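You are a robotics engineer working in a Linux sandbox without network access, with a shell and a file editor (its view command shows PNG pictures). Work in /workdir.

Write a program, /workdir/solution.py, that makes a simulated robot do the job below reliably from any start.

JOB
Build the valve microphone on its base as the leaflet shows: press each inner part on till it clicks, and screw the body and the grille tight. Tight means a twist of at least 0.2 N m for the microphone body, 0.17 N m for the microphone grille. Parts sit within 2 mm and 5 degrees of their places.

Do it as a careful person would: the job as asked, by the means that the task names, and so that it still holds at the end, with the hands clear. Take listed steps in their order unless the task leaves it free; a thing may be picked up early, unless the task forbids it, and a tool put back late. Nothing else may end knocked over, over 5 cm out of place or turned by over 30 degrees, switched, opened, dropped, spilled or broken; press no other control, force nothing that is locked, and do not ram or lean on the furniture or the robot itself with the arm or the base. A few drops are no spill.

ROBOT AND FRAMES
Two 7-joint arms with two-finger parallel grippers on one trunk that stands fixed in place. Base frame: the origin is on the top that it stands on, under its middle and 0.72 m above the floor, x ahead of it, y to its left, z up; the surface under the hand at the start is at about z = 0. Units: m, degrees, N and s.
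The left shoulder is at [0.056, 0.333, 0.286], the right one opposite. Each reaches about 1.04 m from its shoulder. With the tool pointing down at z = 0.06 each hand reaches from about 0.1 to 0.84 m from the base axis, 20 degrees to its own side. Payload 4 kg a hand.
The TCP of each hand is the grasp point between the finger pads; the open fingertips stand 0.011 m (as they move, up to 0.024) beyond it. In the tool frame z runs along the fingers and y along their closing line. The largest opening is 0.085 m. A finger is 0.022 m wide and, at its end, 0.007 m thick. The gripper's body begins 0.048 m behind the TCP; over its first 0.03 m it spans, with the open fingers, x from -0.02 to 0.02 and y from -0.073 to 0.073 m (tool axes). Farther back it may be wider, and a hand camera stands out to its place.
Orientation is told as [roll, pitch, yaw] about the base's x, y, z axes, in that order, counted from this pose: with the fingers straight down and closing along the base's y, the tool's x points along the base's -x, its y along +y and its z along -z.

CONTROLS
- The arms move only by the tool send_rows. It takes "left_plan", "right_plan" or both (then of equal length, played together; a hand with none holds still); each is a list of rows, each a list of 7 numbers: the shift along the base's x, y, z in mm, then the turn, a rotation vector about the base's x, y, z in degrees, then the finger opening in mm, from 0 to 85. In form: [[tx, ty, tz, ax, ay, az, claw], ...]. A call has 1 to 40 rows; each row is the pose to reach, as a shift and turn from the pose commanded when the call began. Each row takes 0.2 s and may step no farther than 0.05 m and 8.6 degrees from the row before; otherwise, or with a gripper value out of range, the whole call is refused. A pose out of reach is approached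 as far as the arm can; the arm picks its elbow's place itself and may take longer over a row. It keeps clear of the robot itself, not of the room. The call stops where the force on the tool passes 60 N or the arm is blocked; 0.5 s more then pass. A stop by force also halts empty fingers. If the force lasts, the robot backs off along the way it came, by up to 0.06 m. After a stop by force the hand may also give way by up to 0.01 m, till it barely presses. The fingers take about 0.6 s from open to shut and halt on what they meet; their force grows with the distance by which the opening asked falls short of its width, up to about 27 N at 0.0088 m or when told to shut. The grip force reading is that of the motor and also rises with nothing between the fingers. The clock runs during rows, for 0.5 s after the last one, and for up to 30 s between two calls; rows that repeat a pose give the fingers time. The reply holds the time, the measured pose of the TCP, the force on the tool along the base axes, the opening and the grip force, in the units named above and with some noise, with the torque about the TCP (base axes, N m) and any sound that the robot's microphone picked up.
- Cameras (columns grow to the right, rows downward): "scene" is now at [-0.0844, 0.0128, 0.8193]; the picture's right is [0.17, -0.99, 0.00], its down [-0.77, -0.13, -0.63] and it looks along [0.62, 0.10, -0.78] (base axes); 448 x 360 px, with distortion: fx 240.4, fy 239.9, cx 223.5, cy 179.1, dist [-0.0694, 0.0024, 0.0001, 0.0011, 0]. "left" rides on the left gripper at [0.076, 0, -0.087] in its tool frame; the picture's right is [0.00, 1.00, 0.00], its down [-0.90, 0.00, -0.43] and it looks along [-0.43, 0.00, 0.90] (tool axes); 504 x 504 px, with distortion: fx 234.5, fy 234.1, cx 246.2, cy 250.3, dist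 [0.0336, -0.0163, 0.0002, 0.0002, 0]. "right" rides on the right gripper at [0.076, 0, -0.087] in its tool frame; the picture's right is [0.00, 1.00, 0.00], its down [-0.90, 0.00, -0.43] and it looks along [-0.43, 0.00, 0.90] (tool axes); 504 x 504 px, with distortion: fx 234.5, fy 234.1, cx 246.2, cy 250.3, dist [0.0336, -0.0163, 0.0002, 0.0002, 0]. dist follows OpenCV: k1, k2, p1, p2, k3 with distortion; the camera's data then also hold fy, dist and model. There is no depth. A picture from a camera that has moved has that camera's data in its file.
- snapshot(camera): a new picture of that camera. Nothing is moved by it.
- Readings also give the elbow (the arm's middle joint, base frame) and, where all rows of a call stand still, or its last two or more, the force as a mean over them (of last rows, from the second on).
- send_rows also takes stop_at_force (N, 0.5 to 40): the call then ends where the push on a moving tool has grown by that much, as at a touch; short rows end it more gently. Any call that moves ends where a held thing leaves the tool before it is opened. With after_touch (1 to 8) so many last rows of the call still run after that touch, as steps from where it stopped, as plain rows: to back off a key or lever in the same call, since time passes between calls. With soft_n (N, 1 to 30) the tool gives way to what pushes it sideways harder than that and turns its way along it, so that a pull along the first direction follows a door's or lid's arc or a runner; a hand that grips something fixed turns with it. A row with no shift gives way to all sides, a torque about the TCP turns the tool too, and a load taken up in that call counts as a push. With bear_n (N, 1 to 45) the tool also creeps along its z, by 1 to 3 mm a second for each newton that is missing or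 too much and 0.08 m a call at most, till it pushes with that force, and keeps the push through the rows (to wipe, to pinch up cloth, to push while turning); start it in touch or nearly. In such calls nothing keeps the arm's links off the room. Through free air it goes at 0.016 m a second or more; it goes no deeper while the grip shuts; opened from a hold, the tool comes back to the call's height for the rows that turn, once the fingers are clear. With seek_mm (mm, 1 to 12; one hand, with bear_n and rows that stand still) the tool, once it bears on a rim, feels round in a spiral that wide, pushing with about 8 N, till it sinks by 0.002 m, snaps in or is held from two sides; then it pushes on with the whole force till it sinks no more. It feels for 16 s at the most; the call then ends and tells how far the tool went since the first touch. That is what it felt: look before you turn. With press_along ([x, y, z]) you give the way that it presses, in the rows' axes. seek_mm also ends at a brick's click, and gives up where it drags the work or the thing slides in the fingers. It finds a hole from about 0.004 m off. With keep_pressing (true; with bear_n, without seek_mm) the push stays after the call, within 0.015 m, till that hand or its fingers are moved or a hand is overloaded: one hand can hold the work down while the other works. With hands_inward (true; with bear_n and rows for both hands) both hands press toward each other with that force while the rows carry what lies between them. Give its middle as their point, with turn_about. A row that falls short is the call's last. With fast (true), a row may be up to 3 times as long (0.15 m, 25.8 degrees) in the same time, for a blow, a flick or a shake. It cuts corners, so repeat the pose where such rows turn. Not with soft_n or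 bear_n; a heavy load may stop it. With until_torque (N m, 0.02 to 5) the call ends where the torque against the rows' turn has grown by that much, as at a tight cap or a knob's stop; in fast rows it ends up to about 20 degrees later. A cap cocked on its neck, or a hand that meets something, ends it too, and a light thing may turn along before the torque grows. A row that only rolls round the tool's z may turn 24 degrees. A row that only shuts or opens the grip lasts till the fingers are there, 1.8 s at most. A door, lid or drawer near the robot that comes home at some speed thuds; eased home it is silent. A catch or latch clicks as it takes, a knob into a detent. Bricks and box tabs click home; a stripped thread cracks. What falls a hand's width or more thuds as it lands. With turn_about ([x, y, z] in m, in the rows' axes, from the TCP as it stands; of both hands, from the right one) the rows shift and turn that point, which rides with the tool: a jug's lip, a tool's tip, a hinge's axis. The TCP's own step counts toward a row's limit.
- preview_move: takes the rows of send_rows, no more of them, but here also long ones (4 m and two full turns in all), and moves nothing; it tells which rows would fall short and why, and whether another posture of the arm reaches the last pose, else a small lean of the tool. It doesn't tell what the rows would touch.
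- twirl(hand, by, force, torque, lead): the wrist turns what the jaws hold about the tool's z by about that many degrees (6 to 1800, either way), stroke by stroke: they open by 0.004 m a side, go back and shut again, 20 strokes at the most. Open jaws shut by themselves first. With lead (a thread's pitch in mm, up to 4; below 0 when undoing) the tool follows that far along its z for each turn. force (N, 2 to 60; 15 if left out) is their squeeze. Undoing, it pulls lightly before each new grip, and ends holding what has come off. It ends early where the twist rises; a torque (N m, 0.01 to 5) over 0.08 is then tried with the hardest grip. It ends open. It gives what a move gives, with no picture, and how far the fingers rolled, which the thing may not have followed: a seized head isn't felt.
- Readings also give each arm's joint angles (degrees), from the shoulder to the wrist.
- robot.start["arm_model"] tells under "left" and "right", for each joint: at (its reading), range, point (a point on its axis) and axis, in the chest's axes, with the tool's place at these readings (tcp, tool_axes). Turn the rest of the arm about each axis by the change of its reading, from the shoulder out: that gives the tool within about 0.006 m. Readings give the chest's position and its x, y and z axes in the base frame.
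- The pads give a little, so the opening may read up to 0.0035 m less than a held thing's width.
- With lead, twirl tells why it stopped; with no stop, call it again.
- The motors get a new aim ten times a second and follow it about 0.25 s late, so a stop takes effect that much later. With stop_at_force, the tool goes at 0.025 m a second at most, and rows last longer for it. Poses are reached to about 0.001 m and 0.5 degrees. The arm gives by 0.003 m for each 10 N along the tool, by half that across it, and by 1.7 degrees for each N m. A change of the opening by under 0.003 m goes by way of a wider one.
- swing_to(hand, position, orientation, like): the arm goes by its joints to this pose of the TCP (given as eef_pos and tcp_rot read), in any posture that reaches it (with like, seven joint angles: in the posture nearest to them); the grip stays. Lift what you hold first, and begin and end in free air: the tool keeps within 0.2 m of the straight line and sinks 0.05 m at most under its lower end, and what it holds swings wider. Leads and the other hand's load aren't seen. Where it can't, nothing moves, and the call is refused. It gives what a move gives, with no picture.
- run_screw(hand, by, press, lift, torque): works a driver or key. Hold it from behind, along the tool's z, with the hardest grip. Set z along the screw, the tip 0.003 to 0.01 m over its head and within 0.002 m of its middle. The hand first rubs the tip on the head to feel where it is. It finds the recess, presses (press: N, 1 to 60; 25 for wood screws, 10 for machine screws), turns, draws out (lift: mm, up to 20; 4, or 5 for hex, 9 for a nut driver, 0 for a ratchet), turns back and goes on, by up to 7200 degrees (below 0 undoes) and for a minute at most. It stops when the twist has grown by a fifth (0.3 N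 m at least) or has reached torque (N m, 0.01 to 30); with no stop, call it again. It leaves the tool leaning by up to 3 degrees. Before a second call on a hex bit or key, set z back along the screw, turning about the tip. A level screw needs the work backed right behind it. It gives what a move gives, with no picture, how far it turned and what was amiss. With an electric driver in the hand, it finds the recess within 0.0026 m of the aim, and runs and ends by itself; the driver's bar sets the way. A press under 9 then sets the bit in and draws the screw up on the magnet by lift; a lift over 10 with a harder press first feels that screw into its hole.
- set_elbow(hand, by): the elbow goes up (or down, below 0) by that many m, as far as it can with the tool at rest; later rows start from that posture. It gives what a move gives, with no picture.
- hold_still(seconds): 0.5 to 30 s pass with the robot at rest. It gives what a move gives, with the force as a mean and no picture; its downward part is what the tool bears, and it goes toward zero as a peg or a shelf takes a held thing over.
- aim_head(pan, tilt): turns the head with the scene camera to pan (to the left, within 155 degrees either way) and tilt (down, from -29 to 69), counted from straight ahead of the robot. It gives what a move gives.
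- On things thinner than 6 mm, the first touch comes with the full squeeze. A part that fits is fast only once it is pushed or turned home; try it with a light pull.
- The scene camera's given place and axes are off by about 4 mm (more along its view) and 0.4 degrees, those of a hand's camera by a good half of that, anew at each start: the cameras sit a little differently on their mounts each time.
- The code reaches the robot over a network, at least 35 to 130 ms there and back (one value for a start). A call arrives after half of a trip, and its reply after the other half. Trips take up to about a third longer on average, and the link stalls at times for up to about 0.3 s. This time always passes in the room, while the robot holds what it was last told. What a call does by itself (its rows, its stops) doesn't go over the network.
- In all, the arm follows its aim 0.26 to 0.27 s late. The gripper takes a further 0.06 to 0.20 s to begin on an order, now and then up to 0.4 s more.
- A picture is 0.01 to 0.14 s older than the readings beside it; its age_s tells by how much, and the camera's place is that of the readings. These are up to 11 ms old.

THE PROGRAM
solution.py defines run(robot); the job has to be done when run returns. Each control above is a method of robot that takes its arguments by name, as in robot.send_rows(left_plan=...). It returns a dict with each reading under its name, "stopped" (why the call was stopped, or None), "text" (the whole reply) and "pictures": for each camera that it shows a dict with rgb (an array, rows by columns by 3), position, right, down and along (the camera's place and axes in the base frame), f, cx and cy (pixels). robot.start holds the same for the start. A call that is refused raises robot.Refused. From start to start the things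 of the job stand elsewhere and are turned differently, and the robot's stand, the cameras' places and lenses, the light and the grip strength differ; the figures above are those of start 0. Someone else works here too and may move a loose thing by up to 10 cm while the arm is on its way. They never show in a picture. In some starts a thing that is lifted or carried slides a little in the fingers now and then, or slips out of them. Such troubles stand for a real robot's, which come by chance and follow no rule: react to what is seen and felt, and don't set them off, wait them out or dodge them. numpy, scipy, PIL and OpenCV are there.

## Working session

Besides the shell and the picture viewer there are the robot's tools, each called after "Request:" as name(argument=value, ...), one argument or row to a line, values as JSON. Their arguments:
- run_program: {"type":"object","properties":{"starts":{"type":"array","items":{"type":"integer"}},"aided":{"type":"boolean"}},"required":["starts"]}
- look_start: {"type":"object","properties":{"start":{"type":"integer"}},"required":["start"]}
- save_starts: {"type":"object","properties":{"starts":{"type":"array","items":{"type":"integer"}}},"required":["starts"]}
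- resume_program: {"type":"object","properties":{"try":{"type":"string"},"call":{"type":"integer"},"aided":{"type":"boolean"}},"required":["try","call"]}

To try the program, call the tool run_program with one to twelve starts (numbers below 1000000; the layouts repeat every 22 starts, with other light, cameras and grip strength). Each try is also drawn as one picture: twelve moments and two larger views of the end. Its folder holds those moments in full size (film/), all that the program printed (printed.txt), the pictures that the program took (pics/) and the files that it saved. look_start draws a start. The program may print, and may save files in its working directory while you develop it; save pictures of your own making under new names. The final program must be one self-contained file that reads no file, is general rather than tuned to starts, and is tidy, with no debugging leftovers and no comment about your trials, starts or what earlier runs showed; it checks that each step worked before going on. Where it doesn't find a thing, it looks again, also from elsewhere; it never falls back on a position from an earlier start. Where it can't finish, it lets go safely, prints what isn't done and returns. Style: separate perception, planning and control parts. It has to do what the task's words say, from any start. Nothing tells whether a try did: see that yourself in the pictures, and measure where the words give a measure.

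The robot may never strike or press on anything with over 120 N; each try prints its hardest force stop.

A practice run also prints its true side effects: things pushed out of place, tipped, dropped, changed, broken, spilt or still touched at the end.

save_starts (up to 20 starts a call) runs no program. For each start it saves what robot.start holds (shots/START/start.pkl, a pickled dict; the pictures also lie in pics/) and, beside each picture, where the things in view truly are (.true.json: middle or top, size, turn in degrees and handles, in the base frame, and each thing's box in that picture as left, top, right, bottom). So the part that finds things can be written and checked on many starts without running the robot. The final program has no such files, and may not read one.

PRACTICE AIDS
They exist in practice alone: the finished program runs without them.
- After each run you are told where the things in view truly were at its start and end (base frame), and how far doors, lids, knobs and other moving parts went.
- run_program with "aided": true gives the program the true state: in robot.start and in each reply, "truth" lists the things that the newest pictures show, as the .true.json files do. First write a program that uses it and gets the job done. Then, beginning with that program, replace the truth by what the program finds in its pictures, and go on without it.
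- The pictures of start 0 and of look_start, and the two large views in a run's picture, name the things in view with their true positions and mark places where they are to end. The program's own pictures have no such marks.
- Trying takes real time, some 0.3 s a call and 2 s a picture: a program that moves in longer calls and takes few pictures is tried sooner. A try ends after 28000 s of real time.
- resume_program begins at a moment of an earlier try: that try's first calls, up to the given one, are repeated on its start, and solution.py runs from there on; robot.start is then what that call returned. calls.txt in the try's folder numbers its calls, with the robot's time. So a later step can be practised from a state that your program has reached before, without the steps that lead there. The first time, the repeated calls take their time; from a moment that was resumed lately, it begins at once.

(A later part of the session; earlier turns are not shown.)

```bash
cd /workdir && grep '^#' runs/013_start91/log.txt | cut -c1-230 | head -150
```

```text
# searched 20.7s missing ['transformer', 'board', 'valve', 'damper', 'body', 'mount', 'capsule', 'grille'] hints [('transformer', 0.57), ('transformer', 0.52), ('board', 0.46), ('valve', 0.87), ('damper', 1.35), ('grille', 0.47), 
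#   hint transformer 0.57 refuted err=[-53.9, -231.6, 2.6] tilt 157/90
#   hint transformer 0.52 refuted err=[-51.4, -349.5, 1.3] tilt 173/90
#   hint grille 0.47 refuted err=[-51.9, 209.8, -0.0] tilt 0/0
#   hint board 0.46 refuted err=[-131.3, -394.5, 11.4] tilt 34/0
# searched 25.5s missing ['transformer', 'board', 'valve', 'damper', 'body', 'mount', 'capsule', 'grille'] hints [('valve', 0.87), ('damper', 1.35), ('grille', 0.47), ('transformer', 0.56), ('board', 0.57), ('board', 0.53), ('gril
#   hint valve 0.87 FOUND err=[0.9, 0.2, -0.5] tilt 0/0
#   hint board 0.57 refuted err=[-128.1, -398.9, 12.1] tilt 160/0
#   hint transformer 0.56 refuted err=[-23.2, -418.0, 5.4] tilt 149/90
#   hint board 0.53 refuted err=[-127.3, -411.6, 13.7] tilt 85/0
# searched 27.5s missing ['transformer', 'board', 'damper', 'body', 'mount', 'capsule', 'grille'] hints [('damper', 1.35), ('grille', 0.47), ('grille', 0.97), ('transformer', 0.47), ('transformer', 0.52), ('board', 0.5), ('capsule
# calibrated right True [-0.1, 2.1, 1.5] [-0.12, -0.01, 0.02] err=[0.5, 0.3, -0.5] tilt 0/0
#   hint damper 1.35 FOUND err=[0.7, 1.1, -0.5] tilt 0/0
# searched 16.6s missing ['transformer', 'board', 'body', 'mount', 'capsule', 'grille'] hints [('grille', 0.47), ('grille', 0.97), ('transformer', 0.47), ('transformer', 0.52), ('board', 0.5), ('capsule', 0.46), ('transformer', 0.
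#   hint grille 0.97 FOUND err=[-0.4, 0.0, -0.0] tilt 0/0
#   hint capsule 0.55 refuted err=[30.8, 469.3, -0.9] tilt 34/0
#   hint transformer 0.52 refuted err=[59.6, -343.2, 9.6] tilt 160/90
#   hint board 0.5 refuted err=[-120.3, -404.8, 12.4] tilt 156/0
# searched 15.8s missing ['transformer', 'board', 'body', 'mount', 'capsule'] hints [('transformer', 0.47), ('transformer', 0.52), ('board', 0.5), ('capsule', 0.46), ('transformer', 0.49), ('board', 0.5), ('transformer', 0.47), ('
#   hint board 0.57 refuted err=[-117.1, -394.8, 12.1] tilt 159/0
#   hint transformer 0.57 FOUND err=[17.3, -320.4, 4.0] tilt 150/90
#   hint board 0.5 refuted err=[-124.1, -404.4, 11.7] tilt 162/0
#   hint capsule 0.48 refuted err=[37.0, 493.4, 0.6] tilt 27/0
#   hint capsule 0.46 refuted err=[52.9, 488.0, 0.0] tilt 0/0
# searched 16.9s missing ['board', 'body', 'mount', 'capsule'] hints [('board', 0.5), ('board', 0.51), ('board', 0.52)] unsearched 378
# calibrated left True [1.6, 2.4, -1.3] [-0.13, 0.09, 0.03] err=[0.4, 0.3, -0.5] tilt 0/0
# ====== output transformer {'name': 'output transformer', 'centre': [0.184, 0.501, 0.015], 'size': [0.03, 0.03, 0.033], 'yaw': -5.0, 'tilt': 90, 'foot_top_z': [-0.003, 0.032]}
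#   hint board 0.52 refuted err=[-124.4, -393.1, 12.0] tilt 161/0
#   hint board 0.51 refuted err=[-122.3, -398.3, 13.4] tilt 40/0
# searched 8.0s missing ['board', 'body', 'mount', 'capsule'] hints [('board', 0.5), ('capsule', 0.46)] unsearched 372
#   hint board 0.5 refuted err=[-152.0, -185.2, 5.4] tilt 127/0
# searched 11.8s missing ['board', 'body', 'mount', 'capsule'] hints [('capsule', 0.46), ('board', 0.66)] unsearched 352
#   hint board 0.66 FOUND err=[0.5, 0.1, 0.0] tilt 0/0
# searched 15.4s missing ['body', 'mount', 'capsule'] hints [('capsule', 0.46)] unsearched 292
# searched 7.2s missing ['body', 'mount', 'capsule'] hints [('capsule', 0.46), ('capsule', 0.48)] unsearched 288
# searched 7.2s missing ['body', 'mount', 'capsule'] hints [('capsule', 0.48)] unsearched 283
# searched 11.7s missing ['body', 'mount', 'capsule'] hints [('body', 1.02), ('capsule', 0.6), ('capsule', 0.64), ('capsule', 0.5)] unsearched 214
#   hint body 1.02 FOUND err=[-0.4, 0.4, -0.5] tilt 0/0
#   hint capsule 0.6 refuted err=[166.9, 49.5, -3.2] tilt 114/0
# searched 5.0s missing ['mount', 'capsule'] hints [('capsule', 0.64), ('capsule', 0.5), ('mount', 1.17)] unsearched 197
#   hint mount 1.17 FOUND err=[0.2, -0.1, -0.5] tilt 0/0
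# searched 0.2s missing ['capsule'] hints [('capsule', 0.64), ('capsule', 0.5)] unsearched 183
#   hint capsule 0.64 FOUND err=[0.5, 0.3, 0.0] tilt 0/0
# searched 3.0s missing [] hints [] unsearched 168
# LOSE transformer {'name': 'output transformer', 'centre': [0.184, 0.501, 0.015], 'size': [0.03, 0.03, 0.033], 'yaw': -5.0, 'tilt': 90, 'foot_top_z': [-0.003, 0.032]}
# searched 1.0s missing ['transformer'] hints [('transformer', 0.81)] unsearched 411
#   hint transformer 0.81 FOUND err=[0.2, 0.3, -0.2] tilt 87/90
# searched 1.4s missing [] hints [] unsearched 383
# settle transformer True [0.79, 0.97] err=[0.3, 0.1, 0.0] tilt 89/90
# settle transformer True [0.8, 0.96, 0.88] err=[0.1, 0.1, 0.0] tilt 89/90
# grasp ('left', np.float64(4.4), np.float64(0.03), np.float64(0.054), 'slant 70', [0.48, -0.3, 0.0]) 0.2s
# settle transformer True [1.02] err=[0.0, 0.4, 0.0] tilt 89/90
# settle transformer True [1.07] err=[0.1, 0.9, 0.0] tilt 89/90
# settle transformer True [1.09, 1.04] err=[-0.5, 0.6, -0.5] tilt 0/0
# grasp ('right', np.float64(2.0), np.float64(0.03), np.float64(0.054), 'slant 0', None) 0.0s
# settle transformer True [1.04] err=[-0.6, 0.8, -0.5] tilt 0/0
# settle transformer True [0.98] err=[-0.5, 0.8, -0.5] tilt 0/0
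# held transformer err=[-0.6, -0.8, -0.2] tilt 0/0
# settle base True [1.12] err=[-0.0, 0.4, -0.5] tilt 0/0
# TOP transformer 0.1
# ====== round circuit board {'name': 'round circuit board', 'centre': [0.311, 0.526, 0.01], 'size': [0.041, 0.041, 0.02], 'yaw': 38.0, 'tilt': 0, 'foot_top_z': [0.0, 0.02]}
# settle board True [1.08, 0.95] err=[-0.8, -0.4, 0.0] tilt 0/0
# grasp ('left', np.float64(2.3), np.float64(0.023), np.float64(0.047), 'slant 0', [0.33, 0.09, 0.0]) 0.1s
# settle board True [0.87] err=[-0.1, -0.9, 0.0] tilt 0/0
# LOSE board {'name': 'round circuit board', 'centre': [0.355, 0.482, 0.01], 'size': [0.041, 0.041, 0.02], 'yaw': 38.0, 'tilt': 0, 'foot_top_z': [0.0, 0.02]}
# searched 0.8s missing ['board'] hints [('board', 0.52)] unsearched 475
#   hint board 0.52 FOUND err=[0.5, -0.3, 0.0] tilt 0/0
# searched 1.3s missing [] hints [] unsearched 438
# settle board True [0.97, 0.92] err=[0.1, 0.0, 0.0] tilt 0/0
# grasp ('left', np.float64(0.3), np.float64(0.023), np.float64(0.047), 'slant 0', [0.33, 0.27, 0.0]) 0.1s
# settle board True [0.94] err=[-0.2, -0.5, 0.0] tilt 0/0
# settle board True [0.93] err=[0.1, -0.2, 0.0] tilt 0/0
# settle board True [1.0, 0.96] err=[-0.2, -1.2, 0.0] tilt 0/0
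# grasp ('right', np.float64(2.0), np.float64(0.023), np.float64(0.047), 'slant 0', None) 0.0s
# settle board True [0.92] err=[-1.2, -0.4, 0.0] tilt 0/0
# settle board True [0.87] err=[-1.3, -0.3, 0.0] tilt 0/0
# held board err=[-0.1, -1.0, 0.2] tilt 0/1
# settle base True [1.08] err=[0.2, 0.3, -0.5] tilt 0/0
# TOP board 0.2
# ====== microphone valve {'name': 'microphone valve', 'centre': [0.177, 0.315, 0.036], 'size': [0.021, 0.021, 0.053], 'yaw': -105.0, 'tilt': 0, 'foot_top_z': [0.009, 0.062]}
# settle valve True [0.86, 0.89] err=[0.6, 0.4, -0.5] tilt 0/0
# grasp ('right', np.float64(1.7), np.float64(0.021), np.float64(0.045), 'slant 15', [0.33, 0.27, 0.0]) 0.5s
# settle valve True [0.71] err=[-0.6, -0.2, -0.5] tilt 0/0
# settle valve True [0.65] err=[-1.2, -0.1, -0.5] tilt 0/0
# settle valve True [0.91, 0.83] err=[0.5, -0.9, -0.5] tilt 0/0
# grasp ('right', np.float64(0.2), np.float64(0.021), np.float64(0.045), 'slant 0', None) 0.1s
# settle valve True [0.79] err=[-0.8, -0.3, -0.5] tilt 0/0
# settle valve True [0.77] err=[-0.3, -0.2, -0.5] tilt 0/0
# held valve err=[-0.5, -0.6, -0.9] tilt 0/1
# settle base True [1.12] err=[0.1, 0.3, -0.5] tilt 0/0
# TOP valve -0.3
# ====== valve damper {'name': 'valve damper', 'centre': [0.13, 0.272, 0.008], 'size': [0.029, 0.029, 0.015], 'yaw': 161.0, 'tilt': 0, 'foot_top_z': [0.0, 0.015]}
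# settle damper True [1.31, 1.32] err=[-0.2, 0.4, -0.5] tilt 0/0
# grasp ('right', np.float64(4.3), np.float64(0.029), np.float64(0.053), 'slant 15', [0.33, 0.27, 0.0]) 1.5s
# settle damper True [1.26] err=[0.2, 1.0, -0.5] tilt 0/0
# settle damper True [1.09] err=[0.2, 1.3, -0.5] tilt 0/0
# settle damper True [1.35, 1.36] err=[-0.3, 0.5, -0.5] tilt 0/0
# grasp ('right', np.float64(0.1), np.float64(0.029), np.float64(0.053), 'slant 0', None) 0.1s
# settle damper True [1.36] err=[-0.6, 0.2, -0.5] tilt 0/0
# settle damper True [1.32] err=[-1.2, 0.4, -0.5] tilt 0/0
# held damper err=[-0.4, -1.2, -0.8] tilt 0/1
# settle base True [1.17] err=[0.3, 0.4, -0.5] tilt 0/0
# TOP damper 0.1
# ====== microphone body {'name': 'microphone body', 'centre': [0.297, -0.253, 0.066], 'size': [0.052, 0.052, 0.113], 'yaw': 39.0, 'tilt': 0, 'foot_top_z': [0.009, 0.122]}
# settle body True [1.12, 1.02] err=[0.1, 0.7, -0.5] tilt 0/0
# grasp ('right', np.float64(0.4), np.float64(0.052), np.float64(0.076), 'slant 0', None) 0.1s
# settle body True [1.14] err=[-0.2, 0.5, -0.5] tilt 0/0
# settle body True [1.15] err=[-0.3, 0.7, -0.5] tilt 0/0
# held body err=[0.1, 0.9, 0.1] tilt 0/0
# settle base True [1.01] err=[0.5, 0.6, -0.5] tilt 0/0
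# TOP body 0.3
# ====== capsule mount {'name': 'capsule mount', 'centre': [0.076, -0.237, 0.011], 'size': [0.041, 0.041, 0.021], 'yaw': 46.0, 'tilt': 0, 'foot_top_z': [0.0, 0.021]}
# settle mount True [1.15, 1.23] err=[-0.4, 0.0, -0.5] tilt 0/0
# grasp ('right', np.float64(7.0), np.float64(0.041), np.float64(0.065), 'slant 45', [0.36, -0.18, 0.0]) 1.0s
# settle mount True [1.16] err=[-0.4, -0.4, -0.5] tilt 0/0
# settle mount True [1.09] err=[-0.5, -0.0, -0.5] tilt 0/0
# settle mount True [1.18, 1.17] err=[-0.1, -0.2, -0.5] tilt 0/0
# grasp ('right', np.float64(0.3), np.float64(0.019), np.float64(0.043), 'slant 0', None) 0.1s
# settle mount True [1.25] err=[-0.5, -0.1, -0.5] tilt 0/0
# settle mount True [1.05] err=[-0.4, 0.5, -0.5] tilt 0/0
# held mount err=[-0.2, -0.3, -0.7] tilt 0/1
# settle base True [1.09] err=[0.4, 0.3, -0.5] tilt 0/0
# TOP mount 0.2
# ====== microphone capsule {'name': 'microphone capsule', 'centre': [0.143, -0.347, 0.024], 'size': [0.034, 0.014, 0.048], 'yaw': 100.0, 'tilt': 0, 'foot_top_z': [0.0, 0.048]}
# settle capsule True [0.99, 1.03] err=[0.1, 0.0, -0.0] tilt 0/0
# grasp ('right', np.float64(5.8), np.float64(0.034), np.float64(0.058), 'slant 45', [0.39, -0.27, 0.0]) 0.5s
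# settle capsule True [0.93] err=[-0.6, 0.0, -0.0] tilt 0/0
# settle capsule True [0.83] err=[0.6, 0.8, -0.0] tilt 0/0
# settle capsule True [1.07, 1.04] err=[0.6, -0.2, -0.0] tilt 0/0
# grasp ('right', np.float64(1.3), np.float64(0.012), np.float64(0.036), 'slant 0', None) 0.1s
# settle capsule True [1.14] err=[0.9, -0.6, -0.0] tilt 0/0
# settle capsule True [1.19] err=[0.9, 0.2, -0.0] tilt 0/0
# held capsule err=[-0.4, -0.4, -0.2] tilt 0/0
# settle base True [1.1] err=[0.5, 0.1, -0.5] tilt 0/0
# TOP capsule -0.8
# ====== microphone grille {'name': 'microphone grille', 'centre': [0.224, -0.037, 0.037], 'size': [0.052, 0.052, 0.074], 'yaw': 171.0, 'tilt': 0, 'foot_top_z': [0.0, 0.075]}
# settle grille True [0.93, 1.06] err=[0.2, 0.9, 0.0] tilt 0/0
# grasp ('right', np.float64(0.2), np.float64(0.052), np.float64(0.076), 'slant 0', None) 0.1s
# settle grille True [0.79] err=[-0.0, 0.5, 0.0] tilt 0/0
# settle grille True [0.8] err=[-0.3, 0.6, 0.0] tilt 0/0
# held grille err=[0.2, -0.1, -0.7] tilt 0/0
# settle base True [1.04] err=[0.7, 0.1, -0.5] tilt 0/0
# TOP grille -0.2
# PRINT The microphone is built.
# cpu 286.3
```

```bash
cd /workdir && grep -n '^#' runs/013_start89/log.txt | cut -c1-200 | head -130
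```

```text
16:# searched 16.0s missing ['transformer', 'board', 'valve', 'damper', 'body', 'mount', 'capsule', 'grille'] hints [('transformer', 0.99), ('valve', 0.46), ('valve', 0.76), ('valve', 0.5), ('valve', 
17:# searched 10.2s missing ['transformer', 'board', 'valve', 'damper', 'body', 'mount', 'capsule', 'grille'] hints [('transformer', 0.99), ('valve', 0.46), ('valve', 0.76), ('valve', 0.5), ('valve', 
18:# searched 7.9s missing ['transformer', 'board', 'valve', 'damper', 'body', 'mount', 'capsule', 'grille'] hints [('transformer', 0.99), ('valve', 0.46), ('valve', 0.76), ('valve', 0.5), ('valve', 0
19:# calibrated right True [1.9, 2.8, -0.9] [-0.08, 0.04, 0.26] err=[-0.3, 0.1, -0.5] tilt 0/0
31:#   hint transformer 0.99 FOUND err=[0.3, 0.3, -0.5] tilt 0/0
32:#   hint board 0.87 FOUND err=[-0.3, -0.2, 0.0] tilt 0/0
33:#   hint valve 0.5 refuted err=[-364.0, -121.0, 7.7] tilt 173/0
34:#   hint valve 0.48 refuted err=[-158.5, -142.8, -0.2] tilt 131/0
35:#   hint grille 0.47 refuted err=[306.0, -126.4, -0.0] tilt 0/0
36:#   hint grille 0.46 refuted err=[239.7, -94.7, -0.0] tilt 0/0
37:#   hint valve 0.46 FOUND err=[-387.1, -227.1, -2.4] tilt 176/0
38:# searched 15.5s missing ['damper', 'body', 'mount', 'capsule', 'grille'] hints [('body', 1.17), ('capsule', 0.86), ('grille', 0.56), ('damper', 0.69), ('mount', 0.55), ('grille', 0.59), ('grille',
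39:#   hint capsule 0.86 FOUND err=[-0.1, -0.2, 0.0] tilt 0/0
40:#   hint grille 0.56 refuted err=[193.6, -239.1, 9.3] tilt 166/0
41:# searched 12.0s missing ['damper', 'body', 'mount', 'grille'] hints [('body', 1.17), ('damper', 0.69), ('mount', 0.55), ('grille', 0.59), ('grille', 0.72)] unsearched 355
42:#   hint grille 0.72 FOUND err=[192.7, -231.6, -0.0] tilt 0/0
43:# searched 8.6s missing ['damper', 'body', 'mount'] hints [('damper', 0.69), ('mount', 0.55), ('body', 0.92)] unsearched 353
44:# calibrated left True [-0.0, 0.5, 0.1] [-0.03, 0.01, -0.01] err=[-0.2, 0.1, -0.5] tilt 0/0
45:# ====== output transformer {'name': 'output transformer', 'centre': [0.667, 0.131, 0.017], 'size': [0.03, 0.03, 0.033], 'yaw': -173.0, 'tilt': 0, 'foot_top_z': [0.0, 0.033]}
48:#   hint mount 0.55 FOUND err=[-0.8, 0.3, -0.5] tilt 0/0
49:# searched 1.7s missing ['damper', 'body'] hints [('damper', 0.69), ('body', 0.92)] unsearched 333
53:#   hint damper 0.69 FOUND err=[-0.2, 0.4, -0.5] tilt 0/0
54:# searched 0.9s missing ['body'] hints [] unsearched 264
57:# searched 0.0s missing ['body'] hints [] unsearched 177
60:# searched 3.6s missing ['body'] hints [] unsearched 146
63:# searched 0.9s missing ['body'] hints [('body', 0.95)] unsearched 142
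66:# searched 0.0s missing ['body'] hints [('body', 0.95)] unsearched 138
69:# searched 0.7s missing ['body'] hints [] unsearched 122
72:# searched 2.9s missing ['body'] hints [] unsearched 95
76:# searched 0.9s missing ['body'] hints [] unsearched 83
79:# searched 0.0s missing ['body'] hints [] unsearched 77
82:# searched 1.0s missing ['body'] hints [] unsearched 73
86:# searched 0.1s missing ['body'] hints [('body', 0.98)] unsearched 69
89:# searched 0.0s missing ['body'] hints [('body', 0.98)] unsearched 69
92:# searched 1.9s missing ['body'] hints [] unsearched 65
95:# searched 0.0s missing ['body'] hints [] unsearched 61
102:# searched 0.0s missing ['body'] hints [] unsearched 52
107:# searched 0.0s missing ['body'] hints [] unsearched 50
111:# searched 2.6s missing ['body'] hints [] unsearched 49
114:# searched 0.9s missing ['body'] hints [('body', 1.02)] unsearched 47
117:# searched 0.0s missing ['body'] hints [('body', 1.02)] unsearched 47
122:# searched 0.1s missing ['body'] hints [('body', 1.16)] unsearched 43
126:# searched 0.0s missing ['body'] hints [('body', 1.16)] unsearched 43
129:# searched 2.5s missing ['body'] hints [] unsearched 41
134:# settle transformer True [1.12, 1.15] err=[-0.1, 0.0, -0.5] tilt 0/0
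135:# grasp ('left', np.float64(0.2), np.float64(0.03), np.float64(0.054), 'slant 0', None) 0.1s
138:# settle transformer True [0.93] err=[-0.6, -0.1, -0.5] tilt 0/0
141:# settle transformer True [1.0] err=[-0.2, -0.9, -0.5] tilt 0/0
148:# held transformer err=[-0.4, 0.4, -0.5] tilt 0/0
149:# settle base True [1.11] err=[0.0, -0.6, -0.5] tilt 0/0
163:# TOP transformer 0.1
164:# ====== round circuit board {'name': 'round circuit board', 'centre': [0.748, 0.176, 0.019], 'size': [0.041, 0.041, 0.02], 'yaw': -156.0, 'tilt': 0, 'foot_top_z': [0.009, 0.029]}
170:# settle board True [0.99, 0.97] err=[0.2, 0.4, -0.0] tilt 0/0
171:# grasp ('left', np.float64(0.7), np.float64(0.023), np.float64(0.047), 'slant 0', None) 0.1s
174:# settle board True [0.76] err=[0.1, -0.8, -0.0] tilt 0/0
177:# settle board True [0.85] err=[0.5, -1.1, -0.0] tilt 0/0
184:# held board err=[-0.2, -0.6, -0.2] tilt 0/1
185:# settle base True [1.11] err=[-0.1, -0.7, -0.5] tilt 0/0
197:# TOP board 0.5
198:# ====== microphone valve {'name': 'microphone valve', 'centre': [0.799, 0.278, 0.027], 'size': [0.021, 0.021, 0.053], 'yaw': 128.0, 'tilt': 0, 'foot_top_z': [0.0, 0.053]}
203:# settle valve True [0.54, 0.58] err=[-385.0, -224.7, -2.1] tilt 173/0
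206:# settle valve True [0.52, 0.61, 0.59] err=[-384.8, -225.7, -2.0] tilt 172/0
207:# grasp None 1.3s
208:# PRINT Trying again: no hand can take the microphone valve.
213:# settle valve False [0.37, 0.46] err=[-386.8, -222.9, -0.5] tilt 0/0
214:# LOSE valve {'name': 'microphone valve', 'centre': [0.799, 0.278, 0.027], 'size': [0.021, 0.021, 0.053], 'yaw': 128.0, 'tilt': 0, 'foot_top_z': [0.0, 0.053]}
215:# searched 2.2s missing ['valve', 'body'] hints [('valve', 0.53), ('valve', 0.89), ('body', 1.29)] unsearched 440
218:# searched 0.0s missing ['valve', 'body'] hints [('valve', 0.53), ('valve', 0.89), ('body', 1.29)] unsearched 383
221:#   hint valve 0.89 refuted err=[-528.9, -109.9, -2.3] tilt 146/0
222:# searched 3.5s missing ['valve', 'body'] hints [('valve', 0.53), ('valve', 0.48)] unsearched 358
226:#   hint valve 0.53 FOUND err=[-592.7, -17.7, -1.7] tilt 167/0
227:# searched 2.1s missing ['body'] hints [] unsearched 332
230:# searched 0.1s missing ['body'] hints [('body', 1.12)] unsearched 279
234:# searched 0.0s missing ['body'] hints [('body', 1.12)] unsearched 279
237:# searched 0.1s missing ['body'] hints [('body', 0.94)] unsearched 274
240:# searched 0.0s missing ['body'] hints [('body', 0.94)] unsearched 274
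243:# searched 0.0s missing ['body'] hints [] unsearched 272
246:# searched 0.1s missing ['body'] hints [('body', 1.03)] unsearched 242
249:# searched 0.0s missing ['body'] hints [('body', 1.03)] unsearched 242
252:# searched 0.7s missing ['body'] hints [] unsearched 237
255:# searched 0.1s missing ['body'] hints [('body', 1.25)] unsearched 234
258:# searched 0.0s missing ['body'] hints [('body', 1.25)] unsearched 234
261:# searched 0.0s missing ['body'] hints [] unsearched 212
264:# searched 1.4s missing ['body'] hints [] unsearched 131
268:# searched 0.0s missing ['body'] hints [] unsearched 108
273:# searched 0.7s missing ['body'] hints [] unsearched 104
277:# searched 0.7s missing ['body'] hints [('body', 1.03)] unsearched 102
280:# searched 0.0s missing ['body'] hints [('body', 1.03)] unsearched 102
283:# searched 1.3s missing ['body'] hints [] unsearched 93
286:# searched 1.3s missing ['body'] hints [] unsearched 92
289:# searched 0.0s missing ['body'] hints [] unsearched 61
293:# searched 0.1s missing ['body'] hints [('body', 1.21)] unsearched 58
296:# searched 0.0s missing ['body'] hints [('body', 1.21)] unsearched 58
299:# searched 0.8s missing ['body'] hints [] unsearched 56
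303:# searched 0.0s missing ['body'] hints [] unsearched 52
307:# searched 1.3s missing ['body'] hints [] unsearched 46
310:# searched 1.9s missing ['body'] hints [] unsearched 39
313:# searched 0.0s missing ['body'] hints [] unsearched 37
320:# settle valve False [0.34, 0.81] err=[-604.4, -1.2, 12.5] tilt 33/0
321:# LOSE valve {'name': 'microphone valve', 'centre': [0.799, 0.278, 0.027], 'size': [0.021, 0.021, 0.053], 'yaw': 128.0, 'tilt': 0, 'foot_top_z': [0.0, 0.053]}
322:# searched 1.9s missing ['valve', 'body'] hints [('valve', 0.68), ('valve', 0.93)] unsearched 435
325:#   hint valve 0.93 refuted err=[-532.0, -102.6, 4.0] tilt 156/0
326:#   hint valve 0.68 refuted err=[-606.5, -2.6, 9.3] tilt 34/0
327:# searched 4.9s missing ['valve', 'body'] hints [('valve', 0.49)] unsearched 401
330:#   hint valve 0.49 refuted err=[-383.0, -44.8, -1.5] tilt 109/0
331:# searched 4.2s missing ['valve', 'body'] hints [('valve', 0.65), ('valve', 0.55), ('body', 0.85)] unsearched 368
334:# searched 2.9s missing ['valve', 'body'] hints [('valve', 0.65), ('valve', 0.55), ('body', 0.85), ('valve', 0.52)] unsearched 350
337:#   hint valve 0.55 refuted err=[-279.7, -42.6, 6.7] tilt 36/0
338:#   hint valve 0.52 refuted err=[-292.2, -137.3, 7.0] tilt 155/0
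339:# searched 6.5s missing ['valve', 'body'] hints [('valve', 0.65), ('valve', 0.49), ('body', 1.23)] unsearched 341
342:#   hint valve 0.49 refuted err=[-376.2, -68.6, -1.8] tilt 150/0
343:# searched 4.2s missing ['valve', 'body'] hints [('body', 1.23), ('valve', 0.48), ('valve', 0.57), ('valve', 0.45)] unsearched 336
347:#   hint valve 0.57 refuted err=[-289.6, -136.7, 5.7] tilt 153/0
348:#   hint valve 0.45 refuted err=[-335.4, -213.1, -1.9] tilt 140/0
349:# searched 7.1s missing ['valve', 'body'] hints [('valve', 0.48), ('valve', 0.5), ('valve', 0.68), ('valve', 0.47), ('body', 0.92)] unsearched 335
352:#   hint valve 0.68 refuted err=[-452.5, -195.1, -4.1] tilt 134/0
353:#   hint valve 0.5 refuted err=[-363.3, -99.5, -2.2] tilt 137/0
354:#   hint valve 0.48 FOUND err=[-592.2, -15.4, 8.2] tilt 166/0
355:# searched 5.7s missing ['body'] hints [('body', 0.92)] unsearched 331
360:# searched 1.2s missing ['body'] hints [] unsearched 310
365:# searched 0.0s missing ['body'] hints [] unsearched 307
369:# searched 0.0s missing ['body'] hints [] unsearched 300
374:# searched 0.0s missing ['body'] hints [] unsearched 268
378:# searched 1.0s missing ['body'] hints [] unsearched 260
382:# searched 0.0s missing ['body'] hints [] unsearched 201
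385:# searched 0.1s missing ['body'] hints [('body', 0.99)] unsearched 197
390:# searched 0.0s missing ['body'] hints [('body', 0.99)] unsearched 197
394:# searched 0.0s missing ['body'] hints [] unsearched 196
398:# searched 0.0s missing ['body'] hints [] unsearched 178
402:# searched 0.0s missing ['body'] hints [] unsearched 158
```

```bash
cd /workdir && grep -n -B6 -A1 'fell short\|falls short' runs/013_start89/log.txt | cut -c1-260 | head -60; grep -c snapshot runs/013_start*/log.txt; tail -1 runs/013_start89/log.txt
```

```text
472-331 t=999.4 set_elbow r  {'by': 0.2} p=[0.8136,-0.5286,0.3348] r=[1.5,33.0,166.4] F=[0.5,-0.2,-0.2] M=[-0.04,-0.02,0.03] o=0.0854 q=[-175,-61,-90,42,-83,81,26] ['right hand out of reach,approached as far as the arm can: row 1']
473-332 t=1000.2  r 22x[-650.1,-187.6,59.4,21.6,19.9,-59.6,85.0]  p=[0.8087,-0.5329,0.3346] r=[1.5,33.0,165.9] F=[-0.3,1.5,-0.4] M=[0.02,0.0,0.02] o=0.0854 q=[-175,-61,-90,43,-83,81,26] ['right hand out of reach,approached as far as the arm can: row 1 (row 1: 
474-333 t=1001.1 set_elbow r  {'by': 0.2} p=[0.8086,-0.5333,0.3342] r=[1.5,33.0,165.9] F=[-0.2,0.3,0.7] M=[0.03,-0.02,-0.02] o=0.0854 q=[-175,-61,-90,43,-83,81,26] ['right hand out of reach,approached as far as the arm can: row 1']
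475-334 t=1002.0  r 22x[-645.1,-182.9,60.0,21.6,19.8,-59.1,85.0]  p=[0.8056,-0.5374,0.3354] r=[1.5,33.0,165.9] F=[0.4,1.0,-0.1] M=[-0.01,0.0,0.02] o=0.0854 q=[-175,-60,-90,44,-83,81,27] ['right hand out of reach,approached as far as the arm can: row 1 (row 1: 
476-335 t=1002.9 set_elbow r  {'by': 0.2} p=[0.8057,-0.5373,0.3354] r=[1.5,33.0,165.9] F=[-0.1,0.4,0.2] M=[0.04,0.02,-0.01] o=0.0854 q=[-175,-60,-90,44,-83,81,27] ['right hand out of reach,approached as far as the arm can: row 1']
477-336 t=1008.8  r 29x[-483.2,760.8,23.6,-57.0,-66.7,120.5,85.0]  p=[0.4377,0.1995,0.3506] r=[65.5,13.7,-41.3] F=[0.7,0.4,-0.1] M=[0.01,-0.01,-0.01] o=0.0854 q=[-77,-62,-77,112,-124,69,155] ["right hand out of reach,approached as far as the arm can: row 25 (r
478:# PRINT Trying again: the right arm was stopped: the hand fell short of its way.
479-337 t=1009.6  r 13x[-229.5,36.5,-155.8,-26.1,-43.1,44.7,85.0]  p=[0.4382,0.1993,0.3508] r=[65.4,13.8,-41.4] F=[-0.2,-0.5,0.1] M=[0.01,0.01,-0.01] o=0.0854 q=[-77,-62,-77,112,-124,70,155] ["right hand out of reach,approached as far as the arm can: row 1 (ro
--
495-353 t=1024.7  r 14x[-143.9,-60.0,-117.0,-50.5,3.4,52.9,85.0]  p=[0.4048,0.2153,0.2715] r=[48.7,-1.3,-31.0] F=[0.3,-0.7,-0.2] M=[0.0,-0.02,0.02] o=0.0854 q=[-77,-62,-82,104,-105,69,161] ["right hand out of reach,approached as far as the arm can: row 1 (row 
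496-354 t=1025.8 set_elbow r  {'by': 0.2} p=[0.4048,0.2154,0.2715] r=[48.7,-1.3,-31.0] F=[0.1,-0.3,0.2] M=[0.03,0.01,0.01] o=0.0854 q=[-77,-62,-82,104,-105,69,161] ['right hand out of reach,approached as far as the arm can: row 1']
497-355 t=1030.6  r 21x[-128.5,-50.7,-117.0,-1.1,57.1,-105.6,85.0]  p=[0.2765,0.1645,0.1547] r=[-0.1,-0.4,-143.5] F=[-0.6,-0.2,-0.1] M=[-0.06,0.02,-0.02] o=0.0854 q=[-81,-69,-87,78,-70,97,17] 
498-356 t=1033.8 set_elbow r  {'by': 0.2} p=[0.2767,0.1645,0.155] r=[-0.1,-0.3,-143.5] F=[-0.2,1.2,-0.6] M=[0.02,0.03,0.0] o=0.0854 q=[-106,-40,-160,79,-14,64,-16] ['right hand out of reach,approached as far as the arm can: row 1']
499-357 snapshot right look microphone valve
500-358 t=1040.2  r 24x[-48.5,77.1,83.9,3.2,-65.5,131.3,85.0]  p=[0.241,0.2408,0.2172] r=[43.0,1.7,-19.5] F=[-0.2,0.8,-0.1] M=[0.01,-0.02,-0.01] o=0.0854 q=[-108,-24,-175,112,-80,4,170] ['right hand out of reach,approached as far as the arm can: row 21 (row 21
501:# PRINT Trying again: the right arm was stopped: the hand fell short of its way.
502-359 t=1041.2  r 10x[-32.8,-4.8,-22.4,6.5,-36.6,30.2,85.0]  p=[0.2389,0.2432,0.2169] r=[43.1,0.7,-17.7] F=[0.0,-0.4,1.0] M=[-0.01,0.0,-0.01] o=0.0854 q=[-108,-24,-176,112,-82,4,174] ['right hand out of reach,approached as far as the arm can: row 2 (row 2: j
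--
594-425 t=1209.9  r 13x[-129.5,332.8,-30.1,12.0,-15.9,4.1,85.0]  p=[0.6351,0.3325,0.1565] r=[-0.2,40.3,-140.7] F=[-0.2,0.4,0.7] M=[-0.01,0.03,-0.01] o=0.0854 q=[-120,-66,-145,40,-34,39,3] 
595-426 t=1211.7 set_elbow r  {'by': 0.2} p=[0.6355,0.3324,0.1573] r=[-0.2,40.3,-140.7] F=[-0.2,0.4,-0.9] M=[0.0,-0.01,-0.02] o=0.0854 q=[-126,-64,-165,41,-9,36,-8] ['right hand out of reach,approached as far as the arm can: row 1']
596-427 snapshot right search
597-#   hint valve 0.93 FOUND err=[-0.2, 0.0, -0.5] tilt 0/0
598-# searched 0.1s missing ['body'] hints [] unsearched 220
599-428 t=1220.1  r 40x[-212.7,-1141.8,500.0,6.9,-24.9,-98.6,85.0]  p=[0.6062,-0.7222,0.6007] r=[-15.4,56.0,124.4] F=[0.8,-1.1,0.4] M=[0.0,-0.02,-0.01] o=0.0854 q=[-175,-33,-89,60,-66,65,21] ['right hand out of reach,approached as far as the arm can: row 34 (r
600:# PRINT Trying again: the right arm was stopped: the hand fell short of its way.
601-429 t=1221.2  r 28x[-743.3,249.2,-302.2,56.0,-7.1,-133.2,85.0]  p=[0.5953,-0.7296,0.596] r=[-15.7,55.6,122.7] F=[0.6,0.0,-0.2] M=[-0.02,0.03,-0.04] o=0.0854 q=[-175,-32,-88,62,-65,65,22] ['right hand out of reach,approached as far as the arm can: row 2 (ro
602:# PRINT Trying again: the right arm was stopped: the hand fell short of its way.
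603-430 t=1226.8  r 24x[-383.7,362.3,-261.6,94.3,34.4,-109.4,85.0]  p=[0.2118,-0.3672,0.3327] r=[41.0,-10.6,12.4] F=[-0.6,-0.3,0.0] M=[0.01,0.02,-0.02] o=0.0854 q=[-166,-18,-87,114,-22,110,-77] 
--
974-729 t=1976.1  l 40x[-758.1,840.2,193.2,26.2,54.2,23.1,85.0]  p=[0.8123,0.5397,0.3035] r=[30.5,20.8,-115.2] F=[0.1,0.2,-0.4] M=[-0.01,0.01,0.02] o=0.085 q=[-175,-65,-85,52,-98,82,-10] ['left hand out of reach,approached as far as the arm can: row 20 (row 20
975-730 t=1977.1 set_elbow l  {'by': 0.2} p=[0.8125,0.5394,0.3039] r=[30.5,20.8,-115.2] F=[1.0,-0.3,0.2] M=[0.03,0.01,-0.01] o=0.085 q=[-175,-64,-88,52,-95,81,-10] ['left hand out of reach,approached as far as the arm can: row 1']
976-731 t=1978.0  l 22x[-649.0,176.8,90.3,-4.2,33.4,16.7,85.0]  p=[0.8102,0.5416,0.3037] r=[30.6,20.8,-115.2] F=[-0.3,-0.4,-0.6] M=[-0.02,-0.01,-0.03] o=0.085 q=[-175,-64,-88,53,-95,81,-9] ['left hand out of reach,approached as far as the arm can: row 1 (row 1
977-732 t=1979.0 set_elbow l  {'by': 0.2} p=[0.8103,0.5416,0.3037] r=[30.5,20.8,-115.2] F=[0.7,0.3,-0.1] M=[0.02,-0.02,-0.04] o=0.085 q=[-175,-64,-88,53,-95,81,-9] ['left hand out of reach,approached as far as the arm can: row 1']
978-733 t=1979.8  l 22x[-646.8,174.6,90.5,-4.2,33.4,16.7,85.0]  p=[0.8079,0.5434,0.305] r=[30.4,21.2,-115.3] F=[0.5,-0.2,0.3] M=[-0.02,0.01,0.01] o=0.085 q=[-175,-63,-89,53,-94,80,-9] ['left hand out of reach,approached as far as the arm can: row 1 (row 1: joi
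979-734 t=1980.7 set_elbow l  {'by': 0.2} p=[0.8081,0.5437,0.3045] r=[30.3,21.2,-115.3] F=[-0.5,-0.3,0.1] M=[0.02,0.02,0.03] o=0.085 q=[-175,-63,-89,53,-94,80,-9] ['left hand out of reach,approached as far as the arm can: row 1']
980:# PRINT While clearing up: the left arm falls short of its goal.
981-735 t=1982.4  r 5x[0.6,1.8,-1.2,-0.3,0.2,0.1,85.0]  p=[0.1631,-0.7159,0.3945] r=[-0.3,4.8,104.9] F=[0.3,1.1,0.8] M=[0.0,0.03,0.01] o=0.0854 q=[-32,10,54,83,-9,86,10] 
runs/013_start89/log.txt:184
runs/013_start91/log.txt:93
# cpu 921.5
```

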